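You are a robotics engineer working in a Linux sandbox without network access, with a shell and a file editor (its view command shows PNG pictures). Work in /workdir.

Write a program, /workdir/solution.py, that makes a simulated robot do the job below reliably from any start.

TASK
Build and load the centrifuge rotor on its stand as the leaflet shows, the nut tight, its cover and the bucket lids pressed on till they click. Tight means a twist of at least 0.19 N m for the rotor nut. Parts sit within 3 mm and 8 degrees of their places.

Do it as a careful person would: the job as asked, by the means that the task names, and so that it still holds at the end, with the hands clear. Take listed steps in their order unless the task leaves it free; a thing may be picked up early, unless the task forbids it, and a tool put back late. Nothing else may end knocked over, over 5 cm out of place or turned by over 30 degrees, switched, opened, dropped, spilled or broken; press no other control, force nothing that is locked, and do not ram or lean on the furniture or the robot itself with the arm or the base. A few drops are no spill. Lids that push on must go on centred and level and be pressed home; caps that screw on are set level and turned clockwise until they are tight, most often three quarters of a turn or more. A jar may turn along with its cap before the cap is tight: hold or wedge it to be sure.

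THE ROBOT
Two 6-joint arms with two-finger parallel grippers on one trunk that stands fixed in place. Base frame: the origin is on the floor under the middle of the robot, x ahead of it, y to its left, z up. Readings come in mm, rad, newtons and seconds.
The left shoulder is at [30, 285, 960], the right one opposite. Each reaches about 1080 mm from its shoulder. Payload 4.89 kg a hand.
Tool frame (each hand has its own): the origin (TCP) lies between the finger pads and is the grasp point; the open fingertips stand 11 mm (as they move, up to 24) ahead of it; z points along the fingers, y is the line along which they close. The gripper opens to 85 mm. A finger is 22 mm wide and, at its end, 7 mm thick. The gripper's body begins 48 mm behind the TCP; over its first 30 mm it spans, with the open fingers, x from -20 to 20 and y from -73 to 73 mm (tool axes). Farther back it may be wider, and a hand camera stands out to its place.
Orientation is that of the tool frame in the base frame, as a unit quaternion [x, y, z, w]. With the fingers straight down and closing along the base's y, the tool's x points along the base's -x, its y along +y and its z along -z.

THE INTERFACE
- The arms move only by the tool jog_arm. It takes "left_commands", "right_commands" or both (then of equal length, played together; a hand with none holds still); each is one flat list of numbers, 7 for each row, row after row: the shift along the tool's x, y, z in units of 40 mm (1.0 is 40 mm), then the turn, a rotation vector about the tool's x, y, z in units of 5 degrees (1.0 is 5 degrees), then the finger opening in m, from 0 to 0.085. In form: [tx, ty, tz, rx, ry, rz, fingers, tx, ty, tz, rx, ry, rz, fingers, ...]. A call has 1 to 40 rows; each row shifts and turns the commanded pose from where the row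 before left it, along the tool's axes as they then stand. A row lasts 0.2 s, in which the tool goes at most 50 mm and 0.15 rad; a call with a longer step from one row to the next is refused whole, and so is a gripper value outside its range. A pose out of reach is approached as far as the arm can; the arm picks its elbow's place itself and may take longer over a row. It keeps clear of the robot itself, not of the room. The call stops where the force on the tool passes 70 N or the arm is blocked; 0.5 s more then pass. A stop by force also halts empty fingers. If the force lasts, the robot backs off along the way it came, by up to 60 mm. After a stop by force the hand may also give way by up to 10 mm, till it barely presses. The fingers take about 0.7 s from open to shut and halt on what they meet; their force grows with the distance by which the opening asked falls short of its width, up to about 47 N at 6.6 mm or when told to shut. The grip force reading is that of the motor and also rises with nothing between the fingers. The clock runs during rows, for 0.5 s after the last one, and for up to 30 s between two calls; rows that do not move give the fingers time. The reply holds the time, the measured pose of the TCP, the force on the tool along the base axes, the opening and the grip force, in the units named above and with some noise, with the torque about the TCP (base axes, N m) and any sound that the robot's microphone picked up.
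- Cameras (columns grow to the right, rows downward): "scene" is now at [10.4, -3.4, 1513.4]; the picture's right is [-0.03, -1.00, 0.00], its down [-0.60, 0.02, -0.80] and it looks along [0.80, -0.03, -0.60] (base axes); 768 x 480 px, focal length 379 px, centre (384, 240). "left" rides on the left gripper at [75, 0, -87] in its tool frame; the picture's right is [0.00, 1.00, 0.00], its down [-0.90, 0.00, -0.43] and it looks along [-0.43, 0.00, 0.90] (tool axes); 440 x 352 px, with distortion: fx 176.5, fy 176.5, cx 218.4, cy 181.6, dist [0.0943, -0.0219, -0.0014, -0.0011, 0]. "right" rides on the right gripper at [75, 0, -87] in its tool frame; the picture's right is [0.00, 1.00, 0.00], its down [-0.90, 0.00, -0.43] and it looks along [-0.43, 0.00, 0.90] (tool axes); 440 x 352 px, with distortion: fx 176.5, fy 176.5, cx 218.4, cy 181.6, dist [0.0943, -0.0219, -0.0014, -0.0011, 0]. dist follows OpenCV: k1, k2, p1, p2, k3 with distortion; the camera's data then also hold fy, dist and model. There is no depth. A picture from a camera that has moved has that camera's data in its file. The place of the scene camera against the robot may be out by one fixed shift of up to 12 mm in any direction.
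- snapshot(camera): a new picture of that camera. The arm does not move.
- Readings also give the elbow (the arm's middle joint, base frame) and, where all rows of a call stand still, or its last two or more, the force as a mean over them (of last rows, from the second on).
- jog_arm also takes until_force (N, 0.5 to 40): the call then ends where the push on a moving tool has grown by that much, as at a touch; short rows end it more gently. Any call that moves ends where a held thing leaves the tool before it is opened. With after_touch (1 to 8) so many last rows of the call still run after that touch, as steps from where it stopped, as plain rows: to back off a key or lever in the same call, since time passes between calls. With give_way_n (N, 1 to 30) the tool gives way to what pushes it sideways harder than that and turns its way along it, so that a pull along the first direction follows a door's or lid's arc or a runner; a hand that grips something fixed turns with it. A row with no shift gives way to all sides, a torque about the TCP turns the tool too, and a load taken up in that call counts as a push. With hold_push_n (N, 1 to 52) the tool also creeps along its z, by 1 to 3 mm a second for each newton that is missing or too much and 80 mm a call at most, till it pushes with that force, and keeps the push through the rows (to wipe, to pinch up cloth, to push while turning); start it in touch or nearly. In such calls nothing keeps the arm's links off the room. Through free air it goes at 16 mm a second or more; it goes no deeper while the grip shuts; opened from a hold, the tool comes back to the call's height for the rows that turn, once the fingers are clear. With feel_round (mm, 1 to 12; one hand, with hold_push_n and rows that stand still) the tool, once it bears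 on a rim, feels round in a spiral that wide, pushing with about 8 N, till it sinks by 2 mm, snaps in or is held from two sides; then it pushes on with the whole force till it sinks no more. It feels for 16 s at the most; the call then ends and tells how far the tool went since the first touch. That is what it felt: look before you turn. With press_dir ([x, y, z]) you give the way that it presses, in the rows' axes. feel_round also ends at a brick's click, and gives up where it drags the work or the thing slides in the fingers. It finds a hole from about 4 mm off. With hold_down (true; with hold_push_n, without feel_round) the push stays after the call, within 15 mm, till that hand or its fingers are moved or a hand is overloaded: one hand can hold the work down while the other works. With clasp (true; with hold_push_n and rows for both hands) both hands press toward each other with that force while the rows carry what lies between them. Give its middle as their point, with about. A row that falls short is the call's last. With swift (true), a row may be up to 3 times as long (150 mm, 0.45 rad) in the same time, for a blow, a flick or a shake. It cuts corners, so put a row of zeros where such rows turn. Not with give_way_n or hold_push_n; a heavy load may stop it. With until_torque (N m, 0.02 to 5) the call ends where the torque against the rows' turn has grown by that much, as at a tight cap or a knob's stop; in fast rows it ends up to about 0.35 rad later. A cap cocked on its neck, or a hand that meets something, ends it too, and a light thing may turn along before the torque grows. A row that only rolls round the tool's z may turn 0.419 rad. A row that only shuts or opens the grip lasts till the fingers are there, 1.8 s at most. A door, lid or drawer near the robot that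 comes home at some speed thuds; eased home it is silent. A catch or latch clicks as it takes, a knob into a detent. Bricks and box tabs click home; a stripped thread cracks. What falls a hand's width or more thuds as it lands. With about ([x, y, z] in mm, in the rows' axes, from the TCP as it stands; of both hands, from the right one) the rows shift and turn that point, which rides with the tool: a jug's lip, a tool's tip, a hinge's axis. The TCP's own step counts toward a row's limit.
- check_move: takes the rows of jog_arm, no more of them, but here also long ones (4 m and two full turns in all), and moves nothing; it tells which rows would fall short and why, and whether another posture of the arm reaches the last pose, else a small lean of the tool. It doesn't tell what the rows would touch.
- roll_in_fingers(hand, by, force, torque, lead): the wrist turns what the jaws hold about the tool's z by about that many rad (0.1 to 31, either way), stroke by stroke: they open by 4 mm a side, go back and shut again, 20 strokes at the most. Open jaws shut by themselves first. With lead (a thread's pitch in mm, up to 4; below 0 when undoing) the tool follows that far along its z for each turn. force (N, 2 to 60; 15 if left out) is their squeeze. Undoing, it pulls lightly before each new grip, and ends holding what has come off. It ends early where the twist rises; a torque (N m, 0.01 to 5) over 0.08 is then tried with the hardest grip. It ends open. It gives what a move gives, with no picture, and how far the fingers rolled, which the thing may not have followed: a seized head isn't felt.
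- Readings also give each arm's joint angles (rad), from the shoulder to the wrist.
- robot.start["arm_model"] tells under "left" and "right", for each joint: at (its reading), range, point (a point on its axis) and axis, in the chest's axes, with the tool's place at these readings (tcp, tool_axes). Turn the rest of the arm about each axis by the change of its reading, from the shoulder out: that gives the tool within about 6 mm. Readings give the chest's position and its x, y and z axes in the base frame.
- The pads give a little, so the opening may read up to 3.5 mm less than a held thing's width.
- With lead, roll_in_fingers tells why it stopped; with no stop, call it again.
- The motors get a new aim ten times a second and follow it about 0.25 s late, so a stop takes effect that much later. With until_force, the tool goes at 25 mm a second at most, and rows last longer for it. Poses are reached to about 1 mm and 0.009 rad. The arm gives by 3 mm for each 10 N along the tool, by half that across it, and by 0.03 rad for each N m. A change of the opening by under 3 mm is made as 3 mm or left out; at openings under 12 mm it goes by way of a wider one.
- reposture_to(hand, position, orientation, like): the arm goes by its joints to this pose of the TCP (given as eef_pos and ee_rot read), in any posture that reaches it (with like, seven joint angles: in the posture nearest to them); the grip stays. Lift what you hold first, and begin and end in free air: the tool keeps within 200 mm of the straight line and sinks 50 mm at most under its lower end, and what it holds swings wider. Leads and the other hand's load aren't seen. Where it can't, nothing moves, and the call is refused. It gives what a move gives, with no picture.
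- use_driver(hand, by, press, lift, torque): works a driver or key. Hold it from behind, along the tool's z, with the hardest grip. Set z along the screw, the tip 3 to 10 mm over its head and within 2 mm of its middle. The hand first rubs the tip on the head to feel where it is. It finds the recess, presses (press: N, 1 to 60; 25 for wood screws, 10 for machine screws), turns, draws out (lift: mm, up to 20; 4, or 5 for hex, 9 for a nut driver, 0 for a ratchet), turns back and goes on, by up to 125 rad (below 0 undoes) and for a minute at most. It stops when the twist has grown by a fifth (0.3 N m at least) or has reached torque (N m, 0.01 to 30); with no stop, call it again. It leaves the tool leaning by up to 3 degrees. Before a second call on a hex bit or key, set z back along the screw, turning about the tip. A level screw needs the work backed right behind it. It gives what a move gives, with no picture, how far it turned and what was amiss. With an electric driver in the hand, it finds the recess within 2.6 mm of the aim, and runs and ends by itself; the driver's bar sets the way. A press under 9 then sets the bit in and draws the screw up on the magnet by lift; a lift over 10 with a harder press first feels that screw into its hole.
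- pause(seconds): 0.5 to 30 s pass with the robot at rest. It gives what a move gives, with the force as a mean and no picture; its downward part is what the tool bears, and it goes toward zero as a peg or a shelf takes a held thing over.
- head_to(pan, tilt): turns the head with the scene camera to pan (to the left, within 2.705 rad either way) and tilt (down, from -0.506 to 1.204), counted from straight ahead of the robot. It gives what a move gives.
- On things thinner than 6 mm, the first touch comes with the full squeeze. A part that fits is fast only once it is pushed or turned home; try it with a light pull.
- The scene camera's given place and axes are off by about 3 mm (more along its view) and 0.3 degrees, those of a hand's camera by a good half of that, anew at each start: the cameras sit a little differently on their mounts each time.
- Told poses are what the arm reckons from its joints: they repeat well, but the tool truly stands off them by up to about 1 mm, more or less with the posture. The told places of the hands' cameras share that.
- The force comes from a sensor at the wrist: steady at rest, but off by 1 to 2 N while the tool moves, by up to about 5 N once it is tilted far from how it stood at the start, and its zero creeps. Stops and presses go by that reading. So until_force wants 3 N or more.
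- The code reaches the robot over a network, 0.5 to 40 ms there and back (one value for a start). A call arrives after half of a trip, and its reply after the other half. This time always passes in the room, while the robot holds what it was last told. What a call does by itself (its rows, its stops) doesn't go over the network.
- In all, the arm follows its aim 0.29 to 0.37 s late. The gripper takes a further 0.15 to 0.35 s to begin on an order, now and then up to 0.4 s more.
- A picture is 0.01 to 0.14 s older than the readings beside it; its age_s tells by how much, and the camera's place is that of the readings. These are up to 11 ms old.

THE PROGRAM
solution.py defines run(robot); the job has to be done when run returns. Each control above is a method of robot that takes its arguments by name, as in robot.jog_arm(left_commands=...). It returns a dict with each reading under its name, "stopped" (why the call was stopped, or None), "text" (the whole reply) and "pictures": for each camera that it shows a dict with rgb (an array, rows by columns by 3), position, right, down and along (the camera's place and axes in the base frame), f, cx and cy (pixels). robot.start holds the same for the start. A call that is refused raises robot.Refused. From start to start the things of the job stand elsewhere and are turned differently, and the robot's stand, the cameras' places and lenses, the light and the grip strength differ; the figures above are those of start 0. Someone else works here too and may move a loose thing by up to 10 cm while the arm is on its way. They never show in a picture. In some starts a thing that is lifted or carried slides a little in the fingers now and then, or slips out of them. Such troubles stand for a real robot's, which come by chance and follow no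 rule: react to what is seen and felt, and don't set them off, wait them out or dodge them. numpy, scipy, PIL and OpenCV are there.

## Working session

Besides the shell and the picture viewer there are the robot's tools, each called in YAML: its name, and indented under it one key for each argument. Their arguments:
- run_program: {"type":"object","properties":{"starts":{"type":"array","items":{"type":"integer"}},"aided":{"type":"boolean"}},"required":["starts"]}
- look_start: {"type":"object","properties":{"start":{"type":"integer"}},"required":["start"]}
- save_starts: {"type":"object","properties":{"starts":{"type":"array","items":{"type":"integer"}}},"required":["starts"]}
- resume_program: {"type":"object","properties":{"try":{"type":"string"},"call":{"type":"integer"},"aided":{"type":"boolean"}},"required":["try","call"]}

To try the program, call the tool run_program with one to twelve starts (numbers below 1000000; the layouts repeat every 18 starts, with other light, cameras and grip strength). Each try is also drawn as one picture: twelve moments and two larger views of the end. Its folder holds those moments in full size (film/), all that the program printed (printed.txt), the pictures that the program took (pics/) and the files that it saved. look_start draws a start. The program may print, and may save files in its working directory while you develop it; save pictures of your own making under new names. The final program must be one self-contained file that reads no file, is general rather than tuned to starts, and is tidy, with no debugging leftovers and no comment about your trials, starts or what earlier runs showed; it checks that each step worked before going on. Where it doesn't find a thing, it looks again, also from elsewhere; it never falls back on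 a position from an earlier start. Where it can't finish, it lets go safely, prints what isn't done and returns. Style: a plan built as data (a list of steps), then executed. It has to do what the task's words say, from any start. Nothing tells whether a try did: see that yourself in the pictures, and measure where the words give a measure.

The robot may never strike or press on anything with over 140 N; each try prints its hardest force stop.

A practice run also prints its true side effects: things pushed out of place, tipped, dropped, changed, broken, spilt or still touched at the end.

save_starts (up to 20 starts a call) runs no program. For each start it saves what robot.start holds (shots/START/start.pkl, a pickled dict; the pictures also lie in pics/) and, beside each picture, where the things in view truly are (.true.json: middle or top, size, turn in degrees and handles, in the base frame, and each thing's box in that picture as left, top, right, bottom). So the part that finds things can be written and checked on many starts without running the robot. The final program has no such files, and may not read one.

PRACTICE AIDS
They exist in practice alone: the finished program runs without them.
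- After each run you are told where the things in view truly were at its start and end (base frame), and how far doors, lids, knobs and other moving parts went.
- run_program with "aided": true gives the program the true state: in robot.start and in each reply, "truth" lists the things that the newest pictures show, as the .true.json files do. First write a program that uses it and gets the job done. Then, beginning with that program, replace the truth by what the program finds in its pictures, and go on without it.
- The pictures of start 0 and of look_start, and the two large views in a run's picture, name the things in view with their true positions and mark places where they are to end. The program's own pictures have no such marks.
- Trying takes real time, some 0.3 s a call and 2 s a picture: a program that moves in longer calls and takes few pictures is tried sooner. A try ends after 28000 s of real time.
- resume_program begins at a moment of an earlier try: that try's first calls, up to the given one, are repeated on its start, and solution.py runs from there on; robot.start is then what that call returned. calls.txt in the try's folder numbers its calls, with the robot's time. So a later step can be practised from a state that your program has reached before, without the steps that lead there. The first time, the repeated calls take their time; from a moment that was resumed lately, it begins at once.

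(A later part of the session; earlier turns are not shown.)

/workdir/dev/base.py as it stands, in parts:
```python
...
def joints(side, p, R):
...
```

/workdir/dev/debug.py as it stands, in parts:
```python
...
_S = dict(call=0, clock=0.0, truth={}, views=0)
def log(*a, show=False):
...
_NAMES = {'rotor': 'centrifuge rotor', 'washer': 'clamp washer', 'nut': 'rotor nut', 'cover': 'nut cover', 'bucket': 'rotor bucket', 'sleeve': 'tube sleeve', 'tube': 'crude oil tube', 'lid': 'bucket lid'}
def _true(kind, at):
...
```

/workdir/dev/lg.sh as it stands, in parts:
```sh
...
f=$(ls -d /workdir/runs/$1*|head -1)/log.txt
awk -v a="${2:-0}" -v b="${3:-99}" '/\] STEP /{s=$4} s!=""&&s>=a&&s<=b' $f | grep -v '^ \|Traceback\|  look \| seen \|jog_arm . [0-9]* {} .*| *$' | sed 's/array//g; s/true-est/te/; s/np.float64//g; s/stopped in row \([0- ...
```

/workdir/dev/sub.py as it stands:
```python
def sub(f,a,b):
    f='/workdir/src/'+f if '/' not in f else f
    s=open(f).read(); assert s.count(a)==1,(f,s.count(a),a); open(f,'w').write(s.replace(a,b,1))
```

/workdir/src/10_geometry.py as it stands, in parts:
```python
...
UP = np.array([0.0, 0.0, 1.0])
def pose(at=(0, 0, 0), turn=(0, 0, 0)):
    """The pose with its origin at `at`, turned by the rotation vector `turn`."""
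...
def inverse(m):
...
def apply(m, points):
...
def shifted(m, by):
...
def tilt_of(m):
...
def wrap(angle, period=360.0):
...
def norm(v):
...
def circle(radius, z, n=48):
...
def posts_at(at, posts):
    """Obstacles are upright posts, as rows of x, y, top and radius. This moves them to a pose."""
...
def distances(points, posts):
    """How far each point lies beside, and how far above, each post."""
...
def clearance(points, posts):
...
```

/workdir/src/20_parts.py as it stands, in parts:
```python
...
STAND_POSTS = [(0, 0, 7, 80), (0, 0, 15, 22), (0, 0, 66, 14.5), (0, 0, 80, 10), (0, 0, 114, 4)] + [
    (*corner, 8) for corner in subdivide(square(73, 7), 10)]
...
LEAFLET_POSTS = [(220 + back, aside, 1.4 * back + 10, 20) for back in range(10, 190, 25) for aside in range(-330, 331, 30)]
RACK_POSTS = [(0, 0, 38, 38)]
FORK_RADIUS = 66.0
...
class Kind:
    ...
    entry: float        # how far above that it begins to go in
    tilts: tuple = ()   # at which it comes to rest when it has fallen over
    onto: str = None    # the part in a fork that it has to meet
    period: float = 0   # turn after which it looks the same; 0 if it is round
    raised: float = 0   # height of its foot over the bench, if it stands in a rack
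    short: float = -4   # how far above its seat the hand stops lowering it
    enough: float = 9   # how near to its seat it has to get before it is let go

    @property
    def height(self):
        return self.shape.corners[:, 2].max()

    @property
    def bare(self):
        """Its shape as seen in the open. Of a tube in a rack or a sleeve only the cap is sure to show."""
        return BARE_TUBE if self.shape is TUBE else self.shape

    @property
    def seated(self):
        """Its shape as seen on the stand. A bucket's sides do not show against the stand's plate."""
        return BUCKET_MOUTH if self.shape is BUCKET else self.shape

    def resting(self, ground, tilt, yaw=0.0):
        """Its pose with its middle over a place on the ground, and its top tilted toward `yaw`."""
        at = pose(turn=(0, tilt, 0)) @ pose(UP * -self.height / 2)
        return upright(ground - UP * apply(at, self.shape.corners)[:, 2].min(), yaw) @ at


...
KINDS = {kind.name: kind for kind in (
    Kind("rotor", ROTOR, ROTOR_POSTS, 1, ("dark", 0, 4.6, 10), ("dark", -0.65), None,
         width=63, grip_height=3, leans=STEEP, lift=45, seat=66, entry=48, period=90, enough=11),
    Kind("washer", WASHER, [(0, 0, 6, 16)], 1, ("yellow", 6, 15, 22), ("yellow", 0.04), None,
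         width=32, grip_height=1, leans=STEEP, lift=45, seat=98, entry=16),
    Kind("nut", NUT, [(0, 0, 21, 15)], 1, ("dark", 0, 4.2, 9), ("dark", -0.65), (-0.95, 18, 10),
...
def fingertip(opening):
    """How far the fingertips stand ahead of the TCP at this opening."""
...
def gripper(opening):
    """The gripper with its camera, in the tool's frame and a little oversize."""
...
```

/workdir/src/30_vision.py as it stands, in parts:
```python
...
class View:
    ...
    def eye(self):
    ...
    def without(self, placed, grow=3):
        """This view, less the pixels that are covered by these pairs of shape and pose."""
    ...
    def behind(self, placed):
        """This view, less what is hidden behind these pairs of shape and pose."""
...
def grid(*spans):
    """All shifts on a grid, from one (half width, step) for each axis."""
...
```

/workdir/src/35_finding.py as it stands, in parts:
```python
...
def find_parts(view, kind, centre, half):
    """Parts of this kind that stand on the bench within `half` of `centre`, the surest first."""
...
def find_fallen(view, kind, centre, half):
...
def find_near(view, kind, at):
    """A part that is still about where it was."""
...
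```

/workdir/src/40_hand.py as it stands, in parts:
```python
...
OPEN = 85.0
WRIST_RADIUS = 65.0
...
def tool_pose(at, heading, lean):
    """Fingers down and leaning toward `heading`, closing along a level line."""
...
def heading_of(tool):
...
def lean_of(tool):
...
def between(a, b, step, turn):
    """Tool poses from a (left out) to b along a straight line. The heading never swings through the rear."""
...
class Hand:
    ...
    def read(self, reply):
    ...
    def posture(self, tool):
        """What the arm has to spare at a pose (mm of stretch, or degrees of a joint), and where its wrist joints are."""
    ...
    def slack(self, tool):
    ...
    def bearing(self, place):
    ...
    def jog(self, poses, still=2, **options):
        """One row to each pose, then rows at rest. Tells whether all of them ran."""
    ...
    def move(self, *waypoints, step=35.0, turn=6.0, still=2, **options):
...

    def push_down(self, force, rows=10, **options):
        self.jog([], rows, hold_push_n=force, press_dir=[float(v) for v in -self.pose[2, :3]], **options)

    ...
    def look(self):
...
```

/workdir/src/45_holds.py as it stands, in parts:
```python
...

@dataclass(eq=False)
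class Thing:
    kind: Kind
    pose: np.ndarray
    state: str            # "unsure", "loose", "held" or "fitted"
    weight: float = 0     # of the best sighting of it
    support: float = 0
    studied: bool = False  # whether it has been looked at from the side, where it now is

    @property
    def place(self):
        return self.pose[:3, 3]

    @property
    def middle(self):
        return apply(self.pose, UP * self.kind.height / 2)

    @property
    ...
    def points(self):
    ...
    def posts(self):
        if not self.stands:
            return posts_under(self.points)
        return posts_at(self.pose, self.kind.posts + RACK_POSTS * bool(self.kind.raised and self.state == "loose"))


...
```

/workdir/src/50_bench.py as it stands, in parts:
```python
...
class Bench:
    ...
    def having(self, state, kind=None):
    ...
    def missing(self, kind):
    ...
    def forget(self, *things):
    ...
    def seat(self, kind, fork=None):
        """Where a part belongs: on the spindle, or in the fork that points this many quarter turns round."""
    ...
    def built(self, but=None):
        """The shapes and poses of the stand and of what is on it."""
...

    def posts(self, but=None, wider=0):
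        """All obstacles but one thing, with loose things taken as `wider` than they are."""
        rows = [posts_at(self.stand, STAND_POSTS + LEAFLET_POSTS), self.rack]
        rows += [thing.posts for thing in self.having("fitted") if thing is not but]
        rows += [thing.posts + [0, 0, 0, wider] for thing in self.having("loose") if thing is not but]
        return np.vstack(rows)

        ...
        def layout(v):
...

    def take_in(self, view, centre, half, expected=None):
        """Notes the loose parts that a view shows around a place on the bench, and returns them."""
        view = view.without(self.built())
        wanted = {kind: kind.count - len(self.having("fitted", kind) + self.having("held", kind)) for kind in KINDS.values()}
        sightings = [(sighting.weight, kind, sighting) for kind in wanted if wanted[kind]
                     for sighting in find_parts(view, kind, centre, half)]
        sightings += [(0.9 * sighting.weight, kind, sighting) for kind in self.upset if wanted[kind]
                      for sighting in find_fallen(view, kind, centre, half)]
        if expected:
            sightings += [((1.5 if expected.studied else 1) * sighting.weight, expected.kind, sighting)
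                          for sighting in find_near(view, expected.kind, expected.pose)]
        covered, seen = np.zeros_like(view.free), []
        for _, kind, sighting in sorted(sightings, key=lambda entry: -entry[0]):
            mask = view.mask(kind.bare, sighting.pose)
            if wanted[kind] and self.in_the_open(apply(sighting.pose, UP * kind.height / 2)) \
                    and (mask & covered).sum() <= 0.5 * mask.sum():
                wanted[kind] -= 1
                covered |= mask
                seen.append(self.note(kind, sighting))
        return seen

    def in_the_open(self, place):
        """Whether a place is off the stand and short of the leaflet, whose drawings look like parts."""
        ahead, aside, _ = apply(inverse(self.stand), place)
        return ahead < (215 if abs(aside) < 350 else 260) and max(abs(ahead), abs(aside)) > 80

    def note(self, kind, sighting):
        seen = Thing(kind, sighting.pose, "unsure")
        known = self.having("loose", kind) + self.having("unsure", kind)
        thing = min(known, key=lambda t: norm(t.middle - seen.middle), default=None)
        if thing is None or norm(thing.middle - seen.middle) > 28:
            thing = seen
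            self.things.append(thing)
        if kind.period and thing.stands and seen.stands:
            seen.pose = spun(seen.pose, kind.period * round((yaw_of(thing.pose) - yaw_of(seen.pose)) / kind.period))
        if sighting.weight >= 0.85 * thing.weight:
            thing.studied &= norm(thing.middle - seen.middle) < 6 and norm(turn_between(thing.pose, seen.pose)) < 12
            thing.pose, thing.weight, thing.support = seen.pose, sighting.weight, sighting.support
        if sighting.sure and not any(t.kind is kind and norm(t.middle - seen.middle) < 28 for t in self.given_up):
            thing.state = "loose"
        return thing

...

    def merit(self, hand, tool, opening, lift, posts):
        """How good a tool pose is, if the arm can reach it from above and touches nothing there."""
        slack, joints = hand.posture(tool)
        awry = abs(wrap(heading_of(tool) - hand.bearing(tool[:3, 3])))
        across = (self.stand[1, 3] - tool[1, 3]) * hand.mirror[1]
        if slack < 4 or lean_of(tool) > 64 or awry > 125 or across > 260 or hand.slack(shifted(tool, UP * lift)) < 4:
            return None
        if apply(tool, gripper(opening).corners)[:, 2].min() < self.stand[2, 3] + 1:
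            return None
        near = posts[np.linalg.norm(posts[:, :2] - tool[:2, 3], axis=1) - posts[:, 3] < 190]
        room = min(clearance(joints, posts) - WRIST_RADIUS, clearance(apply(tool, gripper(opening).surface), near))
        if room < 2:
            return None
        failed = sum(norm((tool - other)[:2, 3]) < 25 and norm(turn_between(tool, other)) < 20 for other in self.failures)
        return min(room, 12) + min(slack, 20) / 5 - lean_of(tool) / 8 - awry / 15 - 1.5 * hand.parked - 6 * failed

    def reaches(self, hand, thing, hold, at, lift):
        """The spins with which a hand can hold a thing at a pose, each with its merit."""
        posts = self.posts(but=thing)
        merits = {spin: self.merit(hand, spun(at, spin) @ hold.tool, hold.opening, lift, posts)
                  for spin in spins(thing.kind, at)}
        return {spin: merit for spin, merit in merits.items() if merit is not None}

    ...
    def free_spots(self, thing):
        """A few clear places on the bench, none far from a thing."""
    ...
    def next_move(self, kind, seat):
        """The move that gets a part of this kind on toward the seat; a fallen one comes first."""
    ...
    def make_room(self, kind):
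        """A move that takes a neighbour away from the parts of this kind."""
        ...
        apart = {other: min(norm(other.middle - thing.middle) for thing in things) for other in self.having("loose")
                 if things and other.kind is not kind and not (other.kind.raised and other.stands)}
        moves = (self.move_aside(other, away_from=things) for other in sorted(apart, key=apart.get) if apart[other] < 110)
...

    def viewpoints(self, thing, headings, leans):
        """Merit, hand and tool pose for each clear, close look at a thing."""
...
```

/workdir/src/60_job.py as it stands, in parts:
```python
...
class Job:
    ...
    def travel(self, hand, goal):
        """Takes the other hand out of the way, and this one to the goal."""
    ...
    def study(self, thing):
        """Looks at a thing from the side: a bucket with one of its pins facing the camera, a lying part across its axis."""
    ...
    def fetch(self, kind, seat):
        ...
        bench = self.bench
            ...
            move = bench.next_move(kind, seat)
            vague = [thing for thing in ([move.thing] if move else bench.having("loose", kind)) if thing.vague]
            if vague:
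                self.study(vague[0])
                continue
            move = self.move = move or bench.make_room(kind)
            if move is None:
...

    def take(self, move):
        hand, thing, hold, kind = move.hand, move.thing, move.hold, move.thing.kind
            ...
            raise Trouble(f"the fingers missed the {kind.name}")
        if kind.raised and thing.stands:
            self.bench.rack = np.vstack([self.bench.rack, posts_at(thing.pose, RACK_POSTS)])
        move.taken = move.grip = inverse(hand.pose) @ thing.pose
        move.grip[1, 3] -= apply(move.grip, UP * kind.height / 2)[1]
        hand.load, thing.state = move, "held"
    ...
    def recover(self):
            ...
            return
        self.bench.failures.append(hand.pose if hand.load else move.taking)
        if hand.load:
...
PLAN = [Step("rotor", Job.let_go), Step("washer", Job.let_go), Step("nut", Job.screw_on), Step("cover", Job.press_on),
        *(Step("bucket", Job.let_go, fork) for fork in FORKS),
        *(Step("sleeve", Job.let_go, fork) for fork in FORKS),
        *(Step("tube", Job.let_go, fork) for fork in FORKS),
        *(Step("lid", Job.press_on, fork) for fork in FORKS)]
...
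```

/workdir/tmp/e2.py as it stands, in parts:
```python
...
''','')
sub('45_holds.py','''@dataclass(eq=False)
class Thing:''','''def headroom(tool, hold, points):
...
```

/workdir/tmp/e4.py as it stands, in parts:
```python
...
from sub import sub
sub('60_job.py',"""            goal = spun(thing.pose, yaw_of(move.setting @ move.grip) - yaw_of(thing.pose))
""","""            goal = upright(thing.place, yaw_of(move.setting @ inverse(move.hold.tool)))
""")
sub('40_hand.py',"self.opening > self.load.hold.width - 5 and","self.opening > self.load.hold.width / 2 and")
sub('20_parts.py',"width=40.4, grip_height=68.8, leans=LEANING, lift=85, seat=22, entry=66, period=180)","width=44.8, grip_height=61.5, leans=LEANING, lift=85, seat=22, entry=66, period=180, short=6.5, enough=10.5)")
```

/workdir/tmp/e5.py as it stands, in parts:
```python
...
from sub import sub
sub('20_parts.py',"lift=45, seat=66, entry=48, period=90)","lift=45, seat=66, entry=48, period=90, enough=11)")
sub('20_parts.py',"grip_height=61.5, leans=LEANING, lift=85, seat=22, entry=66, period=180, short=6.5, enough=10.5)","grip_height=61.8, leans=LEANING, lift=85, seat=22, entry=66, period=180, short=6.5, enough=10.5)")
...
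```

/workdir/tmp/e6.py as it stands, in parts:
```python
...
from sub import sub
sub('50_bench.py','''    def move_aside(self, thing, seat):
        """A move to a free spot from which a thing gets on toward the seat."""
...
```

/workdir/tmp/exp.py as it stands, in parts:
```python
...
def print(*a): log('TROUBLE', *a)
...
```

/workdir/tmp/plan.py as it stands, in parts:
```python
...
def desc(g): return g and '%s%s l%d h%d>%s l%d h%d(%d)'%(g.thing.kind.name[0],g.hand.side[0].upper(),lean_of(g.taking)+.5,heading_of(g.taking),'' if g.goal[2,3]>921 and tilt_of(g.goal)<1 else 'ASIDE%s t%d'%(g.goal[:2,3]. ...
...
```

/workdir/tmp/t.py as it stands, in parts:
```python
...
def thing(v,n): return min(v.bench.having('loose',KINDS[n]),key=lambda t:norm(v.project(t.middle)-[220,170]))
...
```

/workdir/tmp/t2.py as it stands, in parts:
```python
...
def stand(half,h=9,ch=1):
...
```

```bash
cd /workdir; python3 - <<'E'
import sys; sys.path.insert(0,'dev')
from sub import sub
sub('50_bench.py','''    def posts(self, but=None, wider=0):
        """All obstacles but one thing, with loose things taken as `wider` than they are."""
        rows = [posts_at(self.stand, STAND_POSTS + LEAFLET_POSTS), self.rack]
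        rows += [thing.posts for thing in self.having("fitted") if thing is not but]
        rows += [thing.posts + [0, 0, 0, wider] for thing in self.having("loose") if thing is not but]
''','''    def posts(self, but=(), wider=0):
        """All obstacles but these things, with loose things taken as `wider` than they are."""
        rows = [posts_at(self.stand, STAND_POSTS + LEAFLET_POSTS), self.rack]
        rows += [thing.posts for thing in self.having("fitted") if thing not in but]
        rows += [thing.posts + [0, 0, 0, wider] for thing in self.having("loose") if thing not in but]
''')
import re
for f in ('50_bench.py','60_job.py'):
    s=open('src/'+f).read().replace('posts(but=thing)','posts(but=[thing])'); open('src/'+f,'w').write(s)
s=open('src/50_bench.py').read()
a=s.index('    def take_in('); b=s.index('    def note(')
s=s[:a]+'''    def take_in(self, view, centre, half, expected=None):
        """Notes the loose parts that a view shows around a place on the bench, and returns them."""
        wanted = {kind: kind.count - len(self.having("fitted", kind) + self.having("held", kind)) for kind in KINDS.values()}
        beside = view.without(self.built())
        upon = view.behind(self.built()).without(self.built()[2:])
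        sightings = []
        for kind in filter(wanted.get, wanted):
            found = [s for s in self.parts_in(beside, kind, centre, half) if self.in_the_open(kind.middle(s.pose))]
            if kind in self.upset and self.missing(kind):
                found += self.parts_on_stand(upon, kind)
            sightings += [((1 if tilt_of(s.pose) < 20 else 0.9) * s.weight, kind, s) for s in found]
        if expected:
            sightings += [((1.5 if expected.studied else 1) * sighting.weight, expected.kind, sighting)
                          for sighting in find_near(upon, expected.kind, expected.pose)]
        covered, seen = np.zeros_like(view.free), []
        for _, kind, sighting in sorted(sightings, key=lambda entry: -entry[0]):
            mask = view.mask(kind.bare, sighting.pose)
            if wanted[kind] and (mask & covered).sum() <= 0.5 * mask.sum():
                wanted[kind] -= 1
                covered |= mask
                seen.append(self.note(kind, sighting))
        return seen

    def parts_in(self, view, kind, centre, half):
        return find_parts(view, kind, centre, half) + (find_fallen(view, kind, centre, half) if kind in self.upset else [])

    def parts_on_stand(self, view, kind):
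        """Parts that have fallen against the stand's plate, onto it or onto the rotor."""
        for level, nearest, farthest in STAND_LEVELS:
            for sighting in self.parts_in(view, kind, self.stand[:3, 3] + UP * level, 170):
                if nearest < np.abs(kind.middle(inverse(self.stand) @ sighting.pose)[:2]).max() < farthest:
                    yield sighting

    def in_the_open(self, place):
        """Whether a place is off the stand and short of the leaflet, whose drawings look like parts."""
        ahead, aside, _ = apply(inverse(self.stand), place)
        return ahead < (215 if abs(aside) < 350 else 260) and max(abs(ahead), abs(aside)) > 80

'''+s[b:]
a=s.index('    def viewpoints(')
s=s[:a]+'''    def is_stuck(self, thing):
        """Whether a thing leans on the stand's plate, or has been tried in vain where it is."""
        return thing.mishaps >= 2 or clearance(thing.points, posts_at(self.stand, STAND_POSTS)) < -2

    def under_rotor(self, points, posts):
        """The clearance of points from these posts, and from the rotor, under which they may pass."""
        roofs = [clearance(points[points[:, 2] > rotor.place[2] - 2], rotor.posts) for rotor in self.having("fitted", KINDS["rotor"])]
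        return min([clearance(points, posts), *roofs])

    def ways_out(self, thing, posts):
        """The shifts that slide a thing well on toward a free spot, the best first."""
        spots, solid = np.array(self.free_spots(thing)), self.posts(but=[thing])
        tight = min(self.under_rotor(thing.points, posts), 2) - 1

        def cost(shift):
            place = (thing.middle + shift)[None]
            return np.linalg.norm((spots - place)[:, :2], axis=1).min() - 2 * min(distances(place, solid)[0].min(), 90)

        shifts = []
        for way in circle(1, 0, 16):
            free = itertools.takewhile(lambda by: self.under_rotor(thing.points + way * by, posts) >= tight, range(10, 131, 10))
            shifts += [way * by for by in free if by in (50, 80, 130)]
        return sorted((shift for shift in shifts if cost(shift) < cost(0) - 30), key=cost)

    def push_for(self, thing):
        """A hand, and a path on which its shut fingertips push a thing further into the open."""
        solid, posts = self.posts(but=[thing]), self.posts(but=[thing, *self.having("fitted", KINDS["rotor"])])

        def merit(hand, path):
            tools = [tool for a, b in zip(path, path[1:]) for tool in between(a, b, 30, 90)]
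            worst = math.inf
            for tool, opening, obstacles in [(tool, 0, posts) for tool in path[1:3] + tools] + [(path[k], OPEN, solid) for k in (0, 3)]:
                here = self.merit(hand, tool, opening, 0, obstacles)
                if here is None or self.under_rotor(apply(tool, gripper(0).surface), posts[:0]) < 2:
                    return None
                worst = min(worst, here)
            return worst

        for shift in [] if thing.racked else self.ways_out(thing, posts):
            paths = [push_path(thing.points, tool_pose((0, 0, 0), heading, lean), level, shift)
                     for heading in range(-120, 121, 30) for lean in (-60, -45, -30, 0, 15, 30, 45)
                     for level in (2.5, 11.5) if level < np.ptp(thing.points[:, 2]) - 2]
            choices = [(merit(hand, path), hand, path) for hand in self.hands for path in paths]
            choices = [choice for choice in choices if choice[0] is not None]
            if choices:
                return max(choices, key=lambda choice: choice[0])[1:]
        return None

'''+s[a:]
s=s.replace("if things and other.kind is not kind and not (other.kind.raised and other.stands)}","if things and other.kind is not kind and not other.racked}")
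open('src/50_bench.py','w').write(s)
sub('20_parts.py','''RACK_POSTS =''','''# Where a fallen part may rest by the stand: the height, and how near to and how far from the spindle.
STAND_LEVELS = ((0, 72, 135), (9, 25, 80), (88, 20, 85))
RACK_POSTS =''')
sub('20_parts.py','''    def resting(self''','''    def middle(self, at):
        return apply(at, UP * self.height / 2)

    def resting(self''')
sub('45_holds.py','''        return apply(self.pose, UP * self.kind.height / 2)
''','''        return self.kind.middle(self.pose)
''')
sub('45_holds.py','''where it now is
''','''where it now is
    mishaps: int = 0
''')
sub('45_holds.py','''    @property
    def vague(''','''    @property
    def racked(self):
        return bool(self.kind.raised) and self.stands and self.state == "loose"

    @property
    def vague(''')
sub('45_holds.py','''RACK_POSTS * bool(self.kind.raised and self.state == "loose"))''','''RACK_POSTS * self.racked)''')
sub('45_holds.py','''@dataclass(eq=False)
class Thing:''','''def push_path(points, tool, level, shift):
    """In behind these points, with the shut fingertips `level` above their foot, on by `shift`, and out again."""
    way, outline = shift / norm(shift), apply(tool, gripper(0).surface)
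    rise = points[:, 2].min() + level - outline[:, 2].min()
    tips = outline[outline[:, 2] + rise < points[:, 2].max()]
    over = (points.mean(0) - tips.mean(0)) * [1, 1, 0]
    start = shifted(tool, UP * rise + over + way * ((points @ way).min() - ((tips + over) @ way).max() - 5))
    end, back = shifted(start, shift), pose(UP * -100)
    return [start @ back, start, end, end @ back]


@dataclass(eq=False)
class Thing:''')
sub('60_job.py','''            vague = [thing for thing in ([move.thing] if move else bench.having("loose", kind)) if thing.vague]
            if vague:
                self.study(vague[0])
                continue
''','''            things = [move.thing] if move else bench.having("loose", kind)
            vague = [thing for thing in things if thing.vague]
            if vague:
                self.study(vague[0])
                continue
            if (not move or bench.is_stuck(move.thing)) and any(map(self.push_out, things)):
                continue
''')
sub('60_job.py','''    def take(self, move):''','''    def push_out(self, thing):
        """Pushes a thing into the open, where it has to be found anew. Tells whether there was a way."""
        push = self.bench.push_for(thing)
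        if push:
            hand, (outside, start, end, away) = push
            hand.asked = 0
            self.travel(hand, outside)
            self.bench.forget(thing)
            self.lost_at = end[:3, 3]
            if hand.move(start, step=5, until_force=8):
                hand.move(end, step=4, until_force=10)
            hand.move(hand.pose @ inverse(end) @ away, step=10)
        return bool(push)

    def take(self, move):''')
sub('60_job.py',"        if kind.raised and thing.stands:\n","        if thing.racked:\n")
sub('60_job.py',"move.grip[1, 3] -= apply(move.grip, UP * kind.height / 2)[1]","move.grip[1, 3] -= kind.middle(move.grip)[1]")
sub('60_job.py','''        self.bench.failures.append(''','''        move.thing.mishaps += 1
        self.bench.failures.append(''')
E
cat > tmp/pushmap.py <<'E'
import sys,time; sys.path.insert(0,'dev'); sys.path.insert(0,'tmp')
from plan import *
name=sys.argv[1]; kind=KINDS[name]; B=layout(8)
for st in PLAN:
    if st.kind is kind and st.fork in (None,3): break
    t=(B.having('loose',st.kind) or [None])[0]
    if t is None: t=Thing(st.kind,np.eye(4),'loose'); B.things.append(t)
    t.pose=B.seat(st.kind,st.fork); t.state='fitted'
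B.forget(*B.having('loose',kind)); seat=B.seat(kind,st.fork)
for spec in sys.argv[2:]:
    x,y,z,tilt,yaw=map(float,spec.split(','))
    t=Thing(kind,kind.resting(B.stand[:3,3]+[x,y,z],tilt,yaw),'loose'); B.things.append(t); t0=time.time()
    g=B.next_move(kind,seat); t1=time.time(); p=B.push_for(t) if not g or B.is_stuck(t) else None
    print(spec,'stuck' if B.is_stuck(t) else '',desc(g),'|',p and (p[0].side,'h%d l%d'%(heading_of(p[1][1]),lean_of(p[1][1])),(p[1][2]-p[1][1])[:2,3].round()),'%.0fs %.0fs'%(t1-t0,time.time()-t1),flush=True); B.forget(t)
E
(timeout 550 python3 tmp/pushmap.py washer -48,5,9,0,0 -48,-16,9,0,0 -92,-51,0,0,0 -90,64,0,0,0 -3,-88,0,0,0 0,50,9,0,0 50,0,9,0,0 55,55,9,0,0 -55,55,9,0,0 92,0,0,0,0 -32,11,88,0,0 > tmp/o1 &  timeout 550 python3 tmp/pushmap.py bucket 173,-88,0,90,90 95,119,0,90,100 154,18,0,90,60 121,20,0,90,90 11,-105,0,90,0 -59,28,88,0,0 > tmp/o2; wait); cat tmp/o1 tmp/o2
```

```text
-48,5,9,0,0  None | None 6s 8s
-48,-16,9,0,0  None | None 5s 7s
-92,-51,0,0,0 stuck wR l36 h20>ASIDE[680.  50.] t0 l36 h40(11) | None 5s 3s
-90,64,0,0,0 stuck wL l18 h-19> l18 h-30(9) | ('left', 'h0 l45', array([  0., 130.])) 2s 1s
-3,-88,0,0,0 stuck None | None 4s 4s
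0,50,9,0,0  None | None 4s 5s
50,0,9,0,0  None | None 3s 5s
55,55,9,0,0  None | None 3s 4s
-55,55,9,0,0  None | ('left', 'h-59 l45', array([31., 74.])) 5s 4s
92,0,0,0,0 stuck None | None 2s 2s
-32,11,88,0,0  wL l0 h-30> l0 h-30(16) | None 2s 0s
173,-88,0,90,90  None | None 0s 2s
95,119,0,90,100  bL l20 h100>ASIDE[606. 330.] t90 l20 h0(10) | None 1s 0s
154,18,0,90,60  None | ('left', 'h-59 l30', array([-19., -46.])) 0s 2s
121,20,0,90,90  bL l39 h-90>ASIDE[645. 190.] t0 l52 h-30(2) | None 1s 0s
11,-105,0,90,0  None | None 1s 8s
-59,28,88,0,0  bL l12 h40> l12 h-50(15) | None 3s 0s
```

```bash
cd /workdir; cat > tmp/pushwhy.py <<'E'
import sys,time,collections; sys.path.insert(0,'dev'); sys.path.insert(0,'tmp')
from plan import *
name=sys.argv[1]; kind=KINDS[name]; B=layout(8)
for st in PLAN:
    if st.kind is kind and st.fork in (None,3): break
    t=(B.having('loose',st.kind) or [None])[0]
    if t is None: t=Thing(st.kind,np.eye(4),'loose'); B.things.append(t)
    t.pose=B.seat(st.kind,st.fork); t.state='fitted'
B.forget(*B.having('loose',kind)); seat=B.seat(kind,st.fork)
rot=B.having('fitted',KINDS['rotor'])
for spec in sys.argv[2:]:
    x,y,z,tilt,yaw=map(float,spec.split(','))
    t=Thing(kind,kind.resting(B.stand[:3,3]+[x,y,z],tilt,yaw),'loose'); B.things.append(t)
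    posts=B.posts(but=[t,*rot]); W=B.ways_out(t,posts)
    print(spec,'ways',[w[:2].round().astype(int).tolist() for w in W][:12])
    res=[]
    for shift in [w for w in W if norm(w)<51]:
        for hand,h,l,lev in itertools.product(B.hands,range(-120,121,15),(-70,-60,-45,-30,0,15,30,38,45,48),(2.5,11.5)):
            if lev>np.ptp(t.points[:,2])-2: continue
            P=push_path(t.points,tool_pose((0,0,0),h,l),lev,shift); tool=P[1]
            sl=hand.slack(tool)
            if sl<4 or abs(wrap(h-hand.bearing(tool[:3,3])))>125: continue
            pts=apply(tool,gripper(0).surface)
            if pts[:,2].min()<901: continue
            c=(clearance(pts,posts),B.under_rotor(pts,posts[:0]),clearance(hand.posture(tool)[1],posts)-65)
            res.append((round(min(c),1),hand.side,h,l,lev,shift[:2].round().tolist(),np.round(c).tolist()))
    for r in sorted(res,key=lambda r:-r[0])[:4]: print('   ',r)
    B.forget(t)
E
(timeout 550 python3 tmp/pushwhy.py washer -48,5,9,0,0 -92,-51,0,0,0 -3,-88,0,0,0 0,50,9,0,0 55,55,9,0,0  > tmp/o1 &  timeout 550 python3 tmp/pushwhy.py bucket 173,-88,0,90,90 11,-105,0,90,0 > tmp/o2; wait); cat tmp/o1 tmp/o2
```

```text
-48,5,9,0,0 ways [[-80, 0], [-120, 50], [-92, 92], [-74, -31], [-74, 31], [-50, 120], [-130, 0], [0, 130], [-50, 0], [-57, -57], [-92, -92], [-46, -19]]
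    (4.1, 'left', -120, -60, 2.5, [0.0, 50.0], [4.0, 4.0, 42.0])
    (-1.8, 'left', -15, 48, 2.5, [0.0, 50.0], [4.0, -2.0, 37.0])
    (-1.8, 'right', -15, 48, 2.5, [0.0, 50.0], [4.0, -2.0, 51.0])
    (-1.9, 'left', 30, 48, 2.5, [0.0, 50.0], [4.0, -2.0, 64.0])
-92,-51,0,0,0 ways [[-57, 57], [-50, -120], [-35, 35], [-92, -92], [-46, 19], [-50, 120], [-31, 74], [-92, 92], [-74, 31], [-19, 46], [-50, 0], [-35, -35]]
    (-0.4, 'left', 0, 48, 2.5, [-19.0, 46.0], [-0.0, 26.0, 33.0])
    (-0.4, 'left', 15, 48, 2.5, [-19.0, 46.0], [-0.0, 38.0, 44.0])
    (-0.4, 'left', 30, 48, 2.5, [-19.0, 46.0], [-0.0, 47.0, 61.0])
    (-0.4, 'left', 45, 48, 2.5, [-19.0, 46.0], [-0.0, 56.0, 77.0])
-3,-88,0,0,0 ways [[-120, -50], [120, -50], [92, -92], [-130, 0], [74, -31], [-120, 50], [-74, -31], [57, -57], [35, -35], [130, 0], [-46, -19], [19, -46]]
    (-1.6, 'right', 90, 38, 2.5, [46.0, -19.0], [-2.0, 6.0, 72.0])
    (-2.3, 'right', 75, 30, 2.5, [46.0, -19.0], [-2.0, -2.0, 95.0])
    (-2.3, 'right', 90, 30, 2.5, [46.0, -19.0], [-2.0, -2.0, 85.0])
    (-2.4, 'right', -90, -30, 2.5, [46.0, -19.0], [-2.0, -2.0, 85.0])
0,50,9,0,0 ways [[-92, 92], [-130, 0], [-120, 50], [-50, 120], [-120, -50], [-31, 74], [-57, 57], [-80, 0], [0, 80], [-74, 31], [-19, 46], [0, 50]]
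    (-2.0, 'left', -90, 45, 2.5, [35.0, 35.0], [4.0, -2.0, 33.0])
    (-2.4, 'left', -105, 0, 2.5, [-46.0, -19.0], [4.0, -2.0, 98.0])
    (-2.4, 'left', 75, 0, 2.5, [-46.0, -19.0], [4.0, -2.0, 98.0])
    (-2.6, 'left', -120, 38, 2.5, [-50.0, 0.0], [4.0, -3.0, 54.0])
55,55,9,0,0 ways [[-92, 92], [-120, 50], [-57, 57], [92, 92], [-74, 31], [-19, 46], [-130, 0], [0, 50], [57, 57], [-35, 35], [31, 74], [50, 120]]
    (4.5, 'left', -105, 38, 2.5, [-35.0, 35.0], [4.0, 9.0, 54.0])
    (4.5, 'left', -105, 45, 2.5, [-35.0, 35.0], [4.0, 11.0, 33.0])
    (4.5, 'left', 75, -45, 2.5, [-35.0, 35.0], [4.0, 10.0, 33.0])
    (4.5, 'left', -105, 38, 2.5, [-46.0, 19.0], [4.0, 16.0, 54.0])
173,-88,0,90,90 ways [[-92, -92], [-50, -120], [-57, -57], [-120, -50], [-31, -74], [-35, -35], [-74, -31], [-19, -46], [-46, -19], [-50, 0], [0, -130], [0, -80]]
    (10.2, 'left', -60, 38, 11.5, [-0.0, -50.0], [11.0, 20.0, 10.0])
    (-0.3, 'left', -45, 38, 11.5, [-0.0, -50.0], [8.0, 7.0, -0.0])
    (-3.7, 'right', 30, 38, 11.5, [-0.0, -50.0], [6.0, -4.0, 27.0])
    (-9.2, 'left', -45, 38, 2.5, [-0.0, -50.0], [4.0, 15.0, -9.0])
11,-105,0,90,0 ways [[50, -120], [31, -74], [92, -92], [57, -57], [0, -80], [0, -130], [19, -46], [120, -50], [35, -35], [0, -50], [74, -31], [46, -19]]
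    (4.7, 'left', 15, 15, 11.5, [46.0, -19.0], [5.0, 6.0, 75.0])
    (4.7, 'left', 15, 30, 11.5, [46.0, -19.0], [5.0, 9.0, 91.0])
    (4.7, 'left', 15, 38, 11.5, [46.0, -19.0], [5.0, 9.0, 108.0])
    (4.7, 'left', 30, 30, 11.5, [46.0, -19.0], [5.0, 11.0, 81.0])
```

```bash
cd /workdir; cp tmp/exp.py tmp/exp_drop.py; cat > tmp/exp.py <<'E'
def experiment(job, robot, L, R):
    B = job.bench
    for t in B.things: t.__dict__.setdefault('mishaps', 0)
    for name, lean, force, off in (('washer', 40, 4, 0), ('washer', 15, 4, 0), ('cover', 40, 4, 0), ('nut', 40, 3, 0), ('nut', 20, 3, 0)):
        t = B.having('loose', KINDS[name])[0]; hand = L
        tool = tool_pose((0, 0, 0), -20, lean); out = apply(tool, gripper(0).corners); low = out[out[:, 2] < out[:, 2].min() + .1].mean(0)
        way = np.array([-math.cos(math.radians(-20)), -math.sin(math.radians(-20)), 0])
        start = shifted(tool, t.place + UP * t.kind.height - low + way * 5)
        hand.asked = 0
        job.travel(hand, start @ pose(UP * -60)); hand.look(); log('BEFORE', name, _true(t.kind, t.pose), show=True)
        hand.move(shifted(start, UP * 5), step=5)
        hand.move(shifted(start, UP * -5), step=1.5, still=0, until_force=3)
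        hand.move(shifted(hand.pose, way * 24), step=2, still=0, hold_push_n=force, press_dir=[float(v) for v in -hand.pose[2, :3]])
        hand.move(hand.pose @ pose(UP * -60), step=10); hand.look(); log('AFTER', name, lean, _true(t.kind, t.pose), way * 24, show=True)
        c = [x for x in _S['truth'] if x['name'] == _NAMES[name]][0]['centre']; t.pose[:2, 3] = c[:2]
E
python3 dev/build.py 2 026_start6 1 exp
```

```text
resume at call 44
```

resume_program:
  try: "026_start6"
  call: 44
  aided: true

```text
start 6: the program ran to its end; ended at 184 s after 35 calls; force stops 0; side effects: none; picture: runs/028_start6/film.png
truly, at the start (base frame, mm): centrifuge rotor middle [697.0, 346.0, 916.0], turned -101.0 degrees; clamp washer middle [670.0, 140.0, 903.0], turned -124.0 degrees; rotor bucket middle [865.0, -95.0, 939.0], turned -57.0 degrees; tube sleeve middle [712.0, -121.0, 923.0], turned -66.0 degrees; crude oil tube middle [932.0, 395.0, 956.0], turned -110.0 degrees; rotor bucket middle [859.0, -190.0, 939.0], turned -101.0 degrees; tube sleeve middle [780.0, -230.0, 923.0], turned -88.0 degrees; crude oil tube middle [913.0, 342.0, 956.0], turned -110.0 degrees; rotor bucket middle [868.0, -278.0, 939.0], turned -101.0 degrees; tube sleeve middle [773.0, -297.0, 923.0], turned -58.0 degrees; crude oil tube middle [895.0, 289.0, 956.0], turned -110.0 degrees; rotor bucket middle [982.0, -385.0, 939.0], turned -106.0 degrees; tube sleeve middle [749.0, -412.0, 923.0], turned -65.0 degrees; crude oil tube middle [876.0, 237.0, 956.0], turned -110.0 degrees; rotor nut middle [594.0, 44.0, 910.0], turned -106.0 degrees; nut cover middle [620.0, -18.0, 906.0], turned -89.0 degrees
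truly, at the end (base frame, mm): centrifuge rotor middle [820.0, 50.0, 982.0], turned -90.0 degrees; clamp washer middle [626.0, 156.0, 903.0], turned -124.0 degrees; rotor bucket middle [865.0, -95.0, 939.0], turned -57.0 degrees; tube sleeve middle [712.0, -121.0, 923.0], turned -66.0 degrees; crude oil tube middle [932.0, 395.0, 956.0], turned -110.0 degrees; rotor bucket middle [859.0, -190.0, 939.0], turned -101.0 degrees; tube sleeve middle [780.0, -230.0, 923.0], turned -88.0 degrees; crude oil tube middle [913.0, 342.0, 956.0], turned -110.0 degrees; rotor bucket middle [868.0, -278.0, 939.0], turned -101.0 degrees; tube sleeve middle [773.0, -297.0, 923.0], turned -58.0 degrees; crude oil tube middle [895.0, 289.0, 956.0], turned -110.0 degrees; rotor bucket middle [982.0, -385.0, 939.0], turned -106.0 degrees; tube sleeve middle [749.0, -412.0, 923.0], turned -65.0 degrees; crude oil tube middle [876.0, 237.0, 956.0], turned -110.0 degrees; rotor nut middle [553.0, 60.0, 910.0], turned -106.0 degrees; nut cover middle [598.0, -10.0, 906.0], turned -89.0 degrees
[46 118s] BEFORE washer true-est [-1.39 -0.22  0.44] dyaw 0.0 tilt 0
[51 129s] AFTER washer 40 true-est [-23.39   7.78   0.44] dyaw 0.0 tilt 0 [-22.55   8.21   0.  ]
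[53 132s] BEFORE washer true-est [0.   0.   0.44] dyaw 0.0 tilt 0
[58 143s] AFTER washer 15 true-est [-22.     8.     0.44] dyaw 0.0 tilt 0 [-22.55   8.21   0.  ]
[60 146s] BEFORE cover true-est [-0.13 -1.47 -0.22] dyaw 0.0 tilt 0
[65 157s] AFTER cover 40 true-est [-22.13   6.53  -0.22] dyaw 0.0 tilt 0 [-22.55   8.21   0.  ]
[67 159s] BEFORE nut true-est [ 0.03  0.39 -0.16] dyaw 0.0 tilt 0
[72 170s] AFTER nut 40 true-est [-21.97   8.39  -0.16] dyaw 0.0 tilt 0 [-22.55   8.21   0.  ]
[74 173s] BEFORE nut true-est [ 0.    0.   -0.16] dyaw 0.0 tilt 0
[79 184s] AFTER nut 20 true-est [-19.     8.    -0.16] dyaw 0.0 tilt 0 [-22.55   8.21   0.  ]
```

```bash
cd /workdir; python3 - <<'E'
import sys; sys.path.insert(0,'dev')
from sub import sub
s=open('src/45_holds.py').read()
a=s.index('def push_path('); b=s.index('@dataclass(eq=False)\nclass Thing')
s=s[:a]+s[b:]+'''

@dataclass(eq=False)
class Shove:
    """How shut fingertips slide a thing along: pressing on its top if there is no `level`, else pushing from behind."""
    hand: Hand
    shift: np.ndarray
    level: float     # of the fingertips over the thing's foot
    start: np.ndarray = None

    def aimed(self, points, heading, lean):
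        way, tool = self.shift / norm(self.shift), tool_pose((0, 0, 0), heading, lean)
        low, high = points.min(0), points.max(0)
        fingers = apply(tool, grid((11, 11), (8, 8), (20, 2)) + UP * (fingertip(0) - 20))
        rise = (low[2] + self.level if self.level else high[2] + 3) - fingers[:, 2].min()
        tips = fingers[fingers[:, 2] + rise < high[2] + 3.5]
        over = ((low + high) / 2 - tips.mean(0)) * [1, 1, 0]
        ahead = (points @ way).min() - ((tips + over) @ way).max() - 5 if self.level else np.ptp(points @ way) / 7
        self.start = shifted(tool, UP * rise + over + way * ahead)
        return self

    @property
    def path(self):
        """In along the fingers, across, and out again."""
        end, back = shifted(self.start, self.shift), pose(UP * -100)
        return [self.start @ back, self.start, end, end @ back]
'''
open('src/45_holds.py','w').write(s)
s=open('src/50_bench.py').read()
a=s.index('    def push_for('); b=s.index('    def viewpoints(')
s=s[:a]+'''    def shove_merit(self, shove, solid, hollow):
        path, worst = shove.path, math.inf
        inner = (tool for a, b in zip(path, path[1:]) for tool in between(a, b, 30, 90))
        for tool in itertools.chain(path[1:3], inner):
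            merit = self.merit(shove.hand, tool, 0, 0, hollow)
            if merit is None or self.under_rotor(apply(tool, gripper(0).surface), hollow[:0]) < 2:
                return None
            worst = min(worst, merit)
        return None if None in [self.merit(shove.hand, path[k], 0, 0, solid) for k in (0, 3)] else worst

    def shove_for(self, thing):
        """A way to slide a thing further into the open. Only what neither tips nor rolls is dragged by its top."""
        points, squat = thing.points, thing.stands and thing.kind.height < thing.kind.width
        solid, hollow = self.posts(but=[thing]), self.posts(but=[thing, *self.having("fitted", KINDS["rotor"])])
        for shift in [] if thing.racked else self.ways_out(thing, hollow):
            levels = [None] if squat or abs(shift @ thing.pose[:3, 2]) > 0.95 * norm(shift) else [3, 12]
            shoves = [Shove(hand, shift, level).aimed(points, heading, lean) for hand in self.hands for level in levels
                      for heading in range(-120, 121, 15) for lean in (-60, -45, -30, 0, 15, 30, 38, 46, 52)]
            merits = {shove: self.shove_merit(shove, solid, hollow) for shove in shoves}
            shoves = [shove for shove in shoves if merits[shove] is not None]
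            if shoves:
                return max(shoves, key=merits.get)
        return None

'''+s[b:]
open('src/50_bench.py','w').write(s)
s=open('src/60_job.py').read()
a=s.index('    def push_out('); b=s.index('    def take(self')
s=s[:a]+'''    def shove(self, thing):
        """Slides a thing into the open, where it has to be found anew. Tells whether there was a way."""
        shove = self.bench.shove_for(thing)
        if shove is None:
            return False
        hand, (outside, start, end, away) = shove.hand, shove.path
        hand.asked = 0
        self.travel(hand, outside)
        self.bench.forget(thing)
        self.lost_at = end[:3, 3]
        free = hand.move(start, step=4, until_force=4)
        if shove.level and free:
            hand.move(end, step=4, until_force=10)
        elif not shove.level and norm(hand.place - start[:3, 3]) < 15:
            if free:
                hand.move(shifted(start, UP * -10), step=1.5, still=0, until_force=3)
            hand.push_down(3, between(hand.pose, shifted(hand.pose, shove.shift), 2, 90), rows=0)
        hand.move(hand.pose @ inverse(end) @ away, step=10)
        return True

'''+s[b:]
s=s.replace('self.push_out','self.shove')
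open('src/60_job.py','w').write(s)
sub('40_hand.py','''    def push_down(self, force, rows=10, **options):
        self.jog([], rows, hold_push_n=force, press_dir=[float(v) for v in -self.pose[2, :3]], **options)''','''    def push_down(self, force, poses=(), rows=10):
        self.jog(poses, rows, hold_push_n=force, press_dir=[float(v) for v in -self.pose[2, :3]])''')
s=open('tmp/pushmap.py').read().replace('B.push_for','B.shove_for').replace("(p[0].side,'h%d l%d'%(heading_of(p[1][1]),lean_of(p[1][1])),(p[1][2]-p[1][1])[:2,3].round())","(p.hand.side,p.level,'h%d l%d'%(heading_of(p.start),lean_of(p.start)),p.shift[:2].round().tolist())")
open('tmp/pushmap.py','w').write(s)
E
(timeout 550 python3 tmp/pushmap.py washer -48,5,9,0,0 -48,-16,9,0,0 -92,-51,0,0,0 -90,64,0,0,0 -3,-88,0,0,0 0,50,9,0,0 50,0,9,0,0 55,55,9,0,0 -55,55,9,0,0 92,0,0,0,0 30,-30,9,0,0 130,0,0,0,0 190,0,0,0,0 > tmp/o1 &  (timeout 250 python3 tmp/pushmap.py bucket 173,-88,0,90,90 154,18,0,90,60 11,-105,0,90,0 180,20,0,90,90 150,0,0,90,0 130,0,0,0,0;  timeout 250 python3 tmp/pushmap.py tube 174,29,0,89,90 125,60,0,89,60 140,0,0,89,20 -100,0,0,89,90) > tmp/o2; wait); cat tmp/o1 tmp/o2
```

```text
-48,5,9,0,0  None | None 5s 20s
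-48,-16,9,0,0  None | None 5s 18s
-92,-51,0,0,0 stuck wR l36 h20>ASIDE[680.  50.] t0 l36 h40(11) | ('right', None, 'h29 l14', [-57.0, 57.0]) 4s 4s
-90,64,0,0,0 stuck wL l18 h-19> l18 h-30(9) | ('left', None, 'h-14 l14', [-92.0, 92.0]) 1s 5s
-3,-88,0,0,0 stuck None | None 4s 11s
0,50,9,0,0  None | None 3s 11s
50,0,9,0,0  None | None 2s 9s
55,55,9,0,0  None | None 2s 7s
-55,55,9,0,0  None | ('left', None, 'h-29 l38', [-92.0, 92.0]) 4s 2s
92,0,0,0,0 stuck None | None 1s 4s
30,-30,9,0,0  None | None 3s 9s
130,0,0,0,0  None | None 1s 1s
190,0,0,0,0  None | ('left', None, 'h-59 l38', [-35.0, -35.0]) 0s 2s
173,-88,0,90,90  None | ('right', None, 'h14 l38', [-0.0, -130.0]) 0s 3s
154,18,0,90,60  None | ('right', None, 'h75 l52', [-50.0, -120.0]) 0s 1s
11,-105,0,90,0  None | ('right', 12, 'h59 l38', [120.0, -50.0]) 1s 10s
180,20,0,90,90  None | ('right', None, 'h45 l46', [-0.0, -130.0]) 0s 1s
150,0,0,90,0  None | ('left', 3, 'h-75 l38', [-0.0, -50.0]) 1s 2s
130,0,0,0,0  bL l30 h-19>ASIDE[ 855. -160.] t0 l30 h-40(13) | None 1s 0s
174,29,0,89,90  None | ('left', None, 'h-29 l30', [0.0, 130.0]) 0s 3s
125,60,0,89,60  None | ('left', None, 'h-29 l30', [19.0, 46.0]) 0s 3s
140,0,0,89,20  None | ('left', 12, 'h-75 l46', [-0.0, -50.0]) 0s 2s
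-100,0,0,89,90  tL l32 h-90>ASIDE[ 682. -127.] t89 l31 h-45(10) | None 1s 0s
```

```bash
cd /workdir; python3 - <<'E'
import sys; sys.path.insert(0,'dev')
from sub import sub
sub('50_bench.py','''    def merit(self, hand, tool, opening, lift, posts):''','''    def merit(self, hand, tool, opening, lift, posts, flattest=64, most_awry=125):''')
sub('50_bench.py','''        if slack < 4 or lean_of(tool) > 64 or awry > 125 or across > 260 or hand.slack(shifted(tool, UP * lift)) < 4:
            return None
        if apply(tool, gripper(opening).corners)[:, 2].min() < self.stand[2, 3] + 1:
            return None
''','''        if min(slack, hand.slack(shifted(tool, UP * lift))) < 4 or lean_of(tool) > flattest or awry > most_awry or across > 260:
            return None
        if min(apply(tool, gripper(opening).corners)[:, 2].min(), joints[:, 2].min() - WRIST_RADIUS) < self.stand[2, 3] + 1:
            return None
''')
sub('50_bench.py',"self.merit(shove.hand, tool, 0, 0, hollow)","self.merit(shove.hand, tool, 0, 0, hollow, 75, 165)")
sub('50_bench.py',"self.merit(shove.hand, path[k], 0, 0, solid)","self.merit(shove.hand, path[k], 0, 0, solid, 75, 165)")
sub('50_bench.py',"for heading in range(-120, 121, 15) for lean in (-60, -45, -30, 0, 15, 30, 38, 46, 52)]","for heading in range(-150, 151, 15) for lean in (-72, -60, -45, -30, 0, 15, 30, 38, 46, 52)]")
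sub('45_holds.py',"else high[2] + 3)","else high[2] + 4)")
sub('45_holds.py',"high[2] + 3.5]","high[2] + 4.5]")
s=open('tmp/pushwhy.py').read()
a=s.index('    for shift in [w'); b=s.index('    for r in sorted')
s=s[:a]+'''    for shift in W[:6]:
        for hand,h,l in itertools.product(B.hands,range(-150,151,15),(-72,-60,-45,-30,0,15,30,38,46,52)):
            sv=Shove(hand,shift,None).aimed(t.points,h,l); c=[]
            for tool in sv.path[1:3]+sv.path[:1]:
                pts=apply(tool,gripper(0).surface)
                c.append((hand.slack(tool),pts[:,2].min()-899,clearance(pts,posts),B.under_rotor(pts,posts[:0]),clearance(hand.posture(tool)[1],posts)-65))
                if min(c[-1])<-15: break
            res.append((round(np.min(c),1),hand.side,h,l,shift[:2].round().tolist(),np.round(c).astype(int).tolist()))
'''+s[b:].replace('[:4]','[:2]')
open('tmp/pushwhy.py','w').write(s.replace("[:12])","[:6])"))
E
(timeout 550 python3 tmp/pushwhy.py washer -48,5,9,0,0 130,0,0,0,0 -3,-88,0,0,0  > tmp/o1 &  timeout 550 python3 tmp/pushwhy.py washer 0,50,9,0,0 55,55,9,0,0 92,0,0,0,0  > tmp/o2; wait); cat tmp/o1 tmp/o2 | sed 's/np.float64//'
```

```text
-48,5,9,0,0 ways [[-80, 0], [-120, 50], [-92, 92], [-74, -31], [-74, 31], [-50, 120]]
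    ((8.8), 'left', 120, -72, [-74.0, -31.0], [[16, 20, 12, 9, 106], [14, 20, 20, 36, 127], [9, 51, 43, 49, 193]])
    ((8.7), 'left', 120, -72, [-80.0, 0.0], [[16, 20, 12, 11, 108], [16, 20, 39, 53, 160], [9, 51, 43, 51, 194]])
130,0,0,0,0 ways [[0, 130], [0, 80], [0, -130], [19, 46], [0, 50]]
    ((4.1), 'left', -90, 52, [0.0, 50.0], [[13, 11, 23, 12, 4], [18, 11, 7, 50, 8], [10, 72, 13, 55, 70]])
    ((1.4), 'left', -75, 30, [19.0, 46.0], [[13, 11, 22, 1, 50], [6, 11, 22, 31, 53], [14, 98, 42, 28, 134]])
-3,-88,0,0,0 ways [[-120, -50], [120, -50], [92, -92], [-130, 0], [74, -31], [-120, 50]]
    ((3.2), 'left', 45, 46, [-120.0, -50.0], [[25, 11, 3, 4, 72], [24, 11, 35, 122, 95], [24, 80, 33, 46, 127]])
    ((3.2), 'right', 45, 46, [-120.0, -50.0], [[46, 11, 3, 4, 26], [44, 11, 35, 122, 74], [43, 80, 33, 46, 97]])
0,50,9,0,0 ways [[-92, 92], [-130, 0], [-120, 50], [-50, 120], [-120, -50], [-31, 74]]
    ((5.6), 'left', 120, -72, [-31.0, 74.0], [[12, 20, 10, 8, 91], [6, 20, 32, 86, 148], [6, 51, 50, 49, 167]])
    ((5.5), 'left', 120, -72, [-120.0, 50.0], [[12, 20, 12, 6, 92], [7, 20, 41, 115, 222], [6, 51, 48, 48, 168]])
55,55,9,0,0 ways [[-92, 92], [-120, 50], [-57, 57], [92, 92], [-74, 31], [-19, 46]]
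    ((-1.6), 'left', -45, 38, [-92.0, 92.0], [[47, 20, 12, -2, 61], [43, 20, 32, 58, 128], [45, 99, 32, 17, 140]])
    ((-1.6), 'left', -45, 38, [-57.0, 57.0], [[47, 20, 12, -2, 61], [45, 20, 16, 17, 85], [45, 99, 32, 17, 140]])
92,0,0,0,0 ways [[50, 120], [0, 130], [57, 57], [0, -130], [31, 74], [50, -120]]
    ((-2.4), 'right', 90, 38, [-0.0, -130.0], [[4, 11, 3, -2, 68], [32, 11, -1, 69, 79], [4, 90, 46, 17, 128]])
    ((-2.7), 'left', -90, 30, [31.0, 74.0], [[19, 11, 5, -3, 64], [5, 11, 22, 45, 69], [6, 98, 42, 14, 138]])
```

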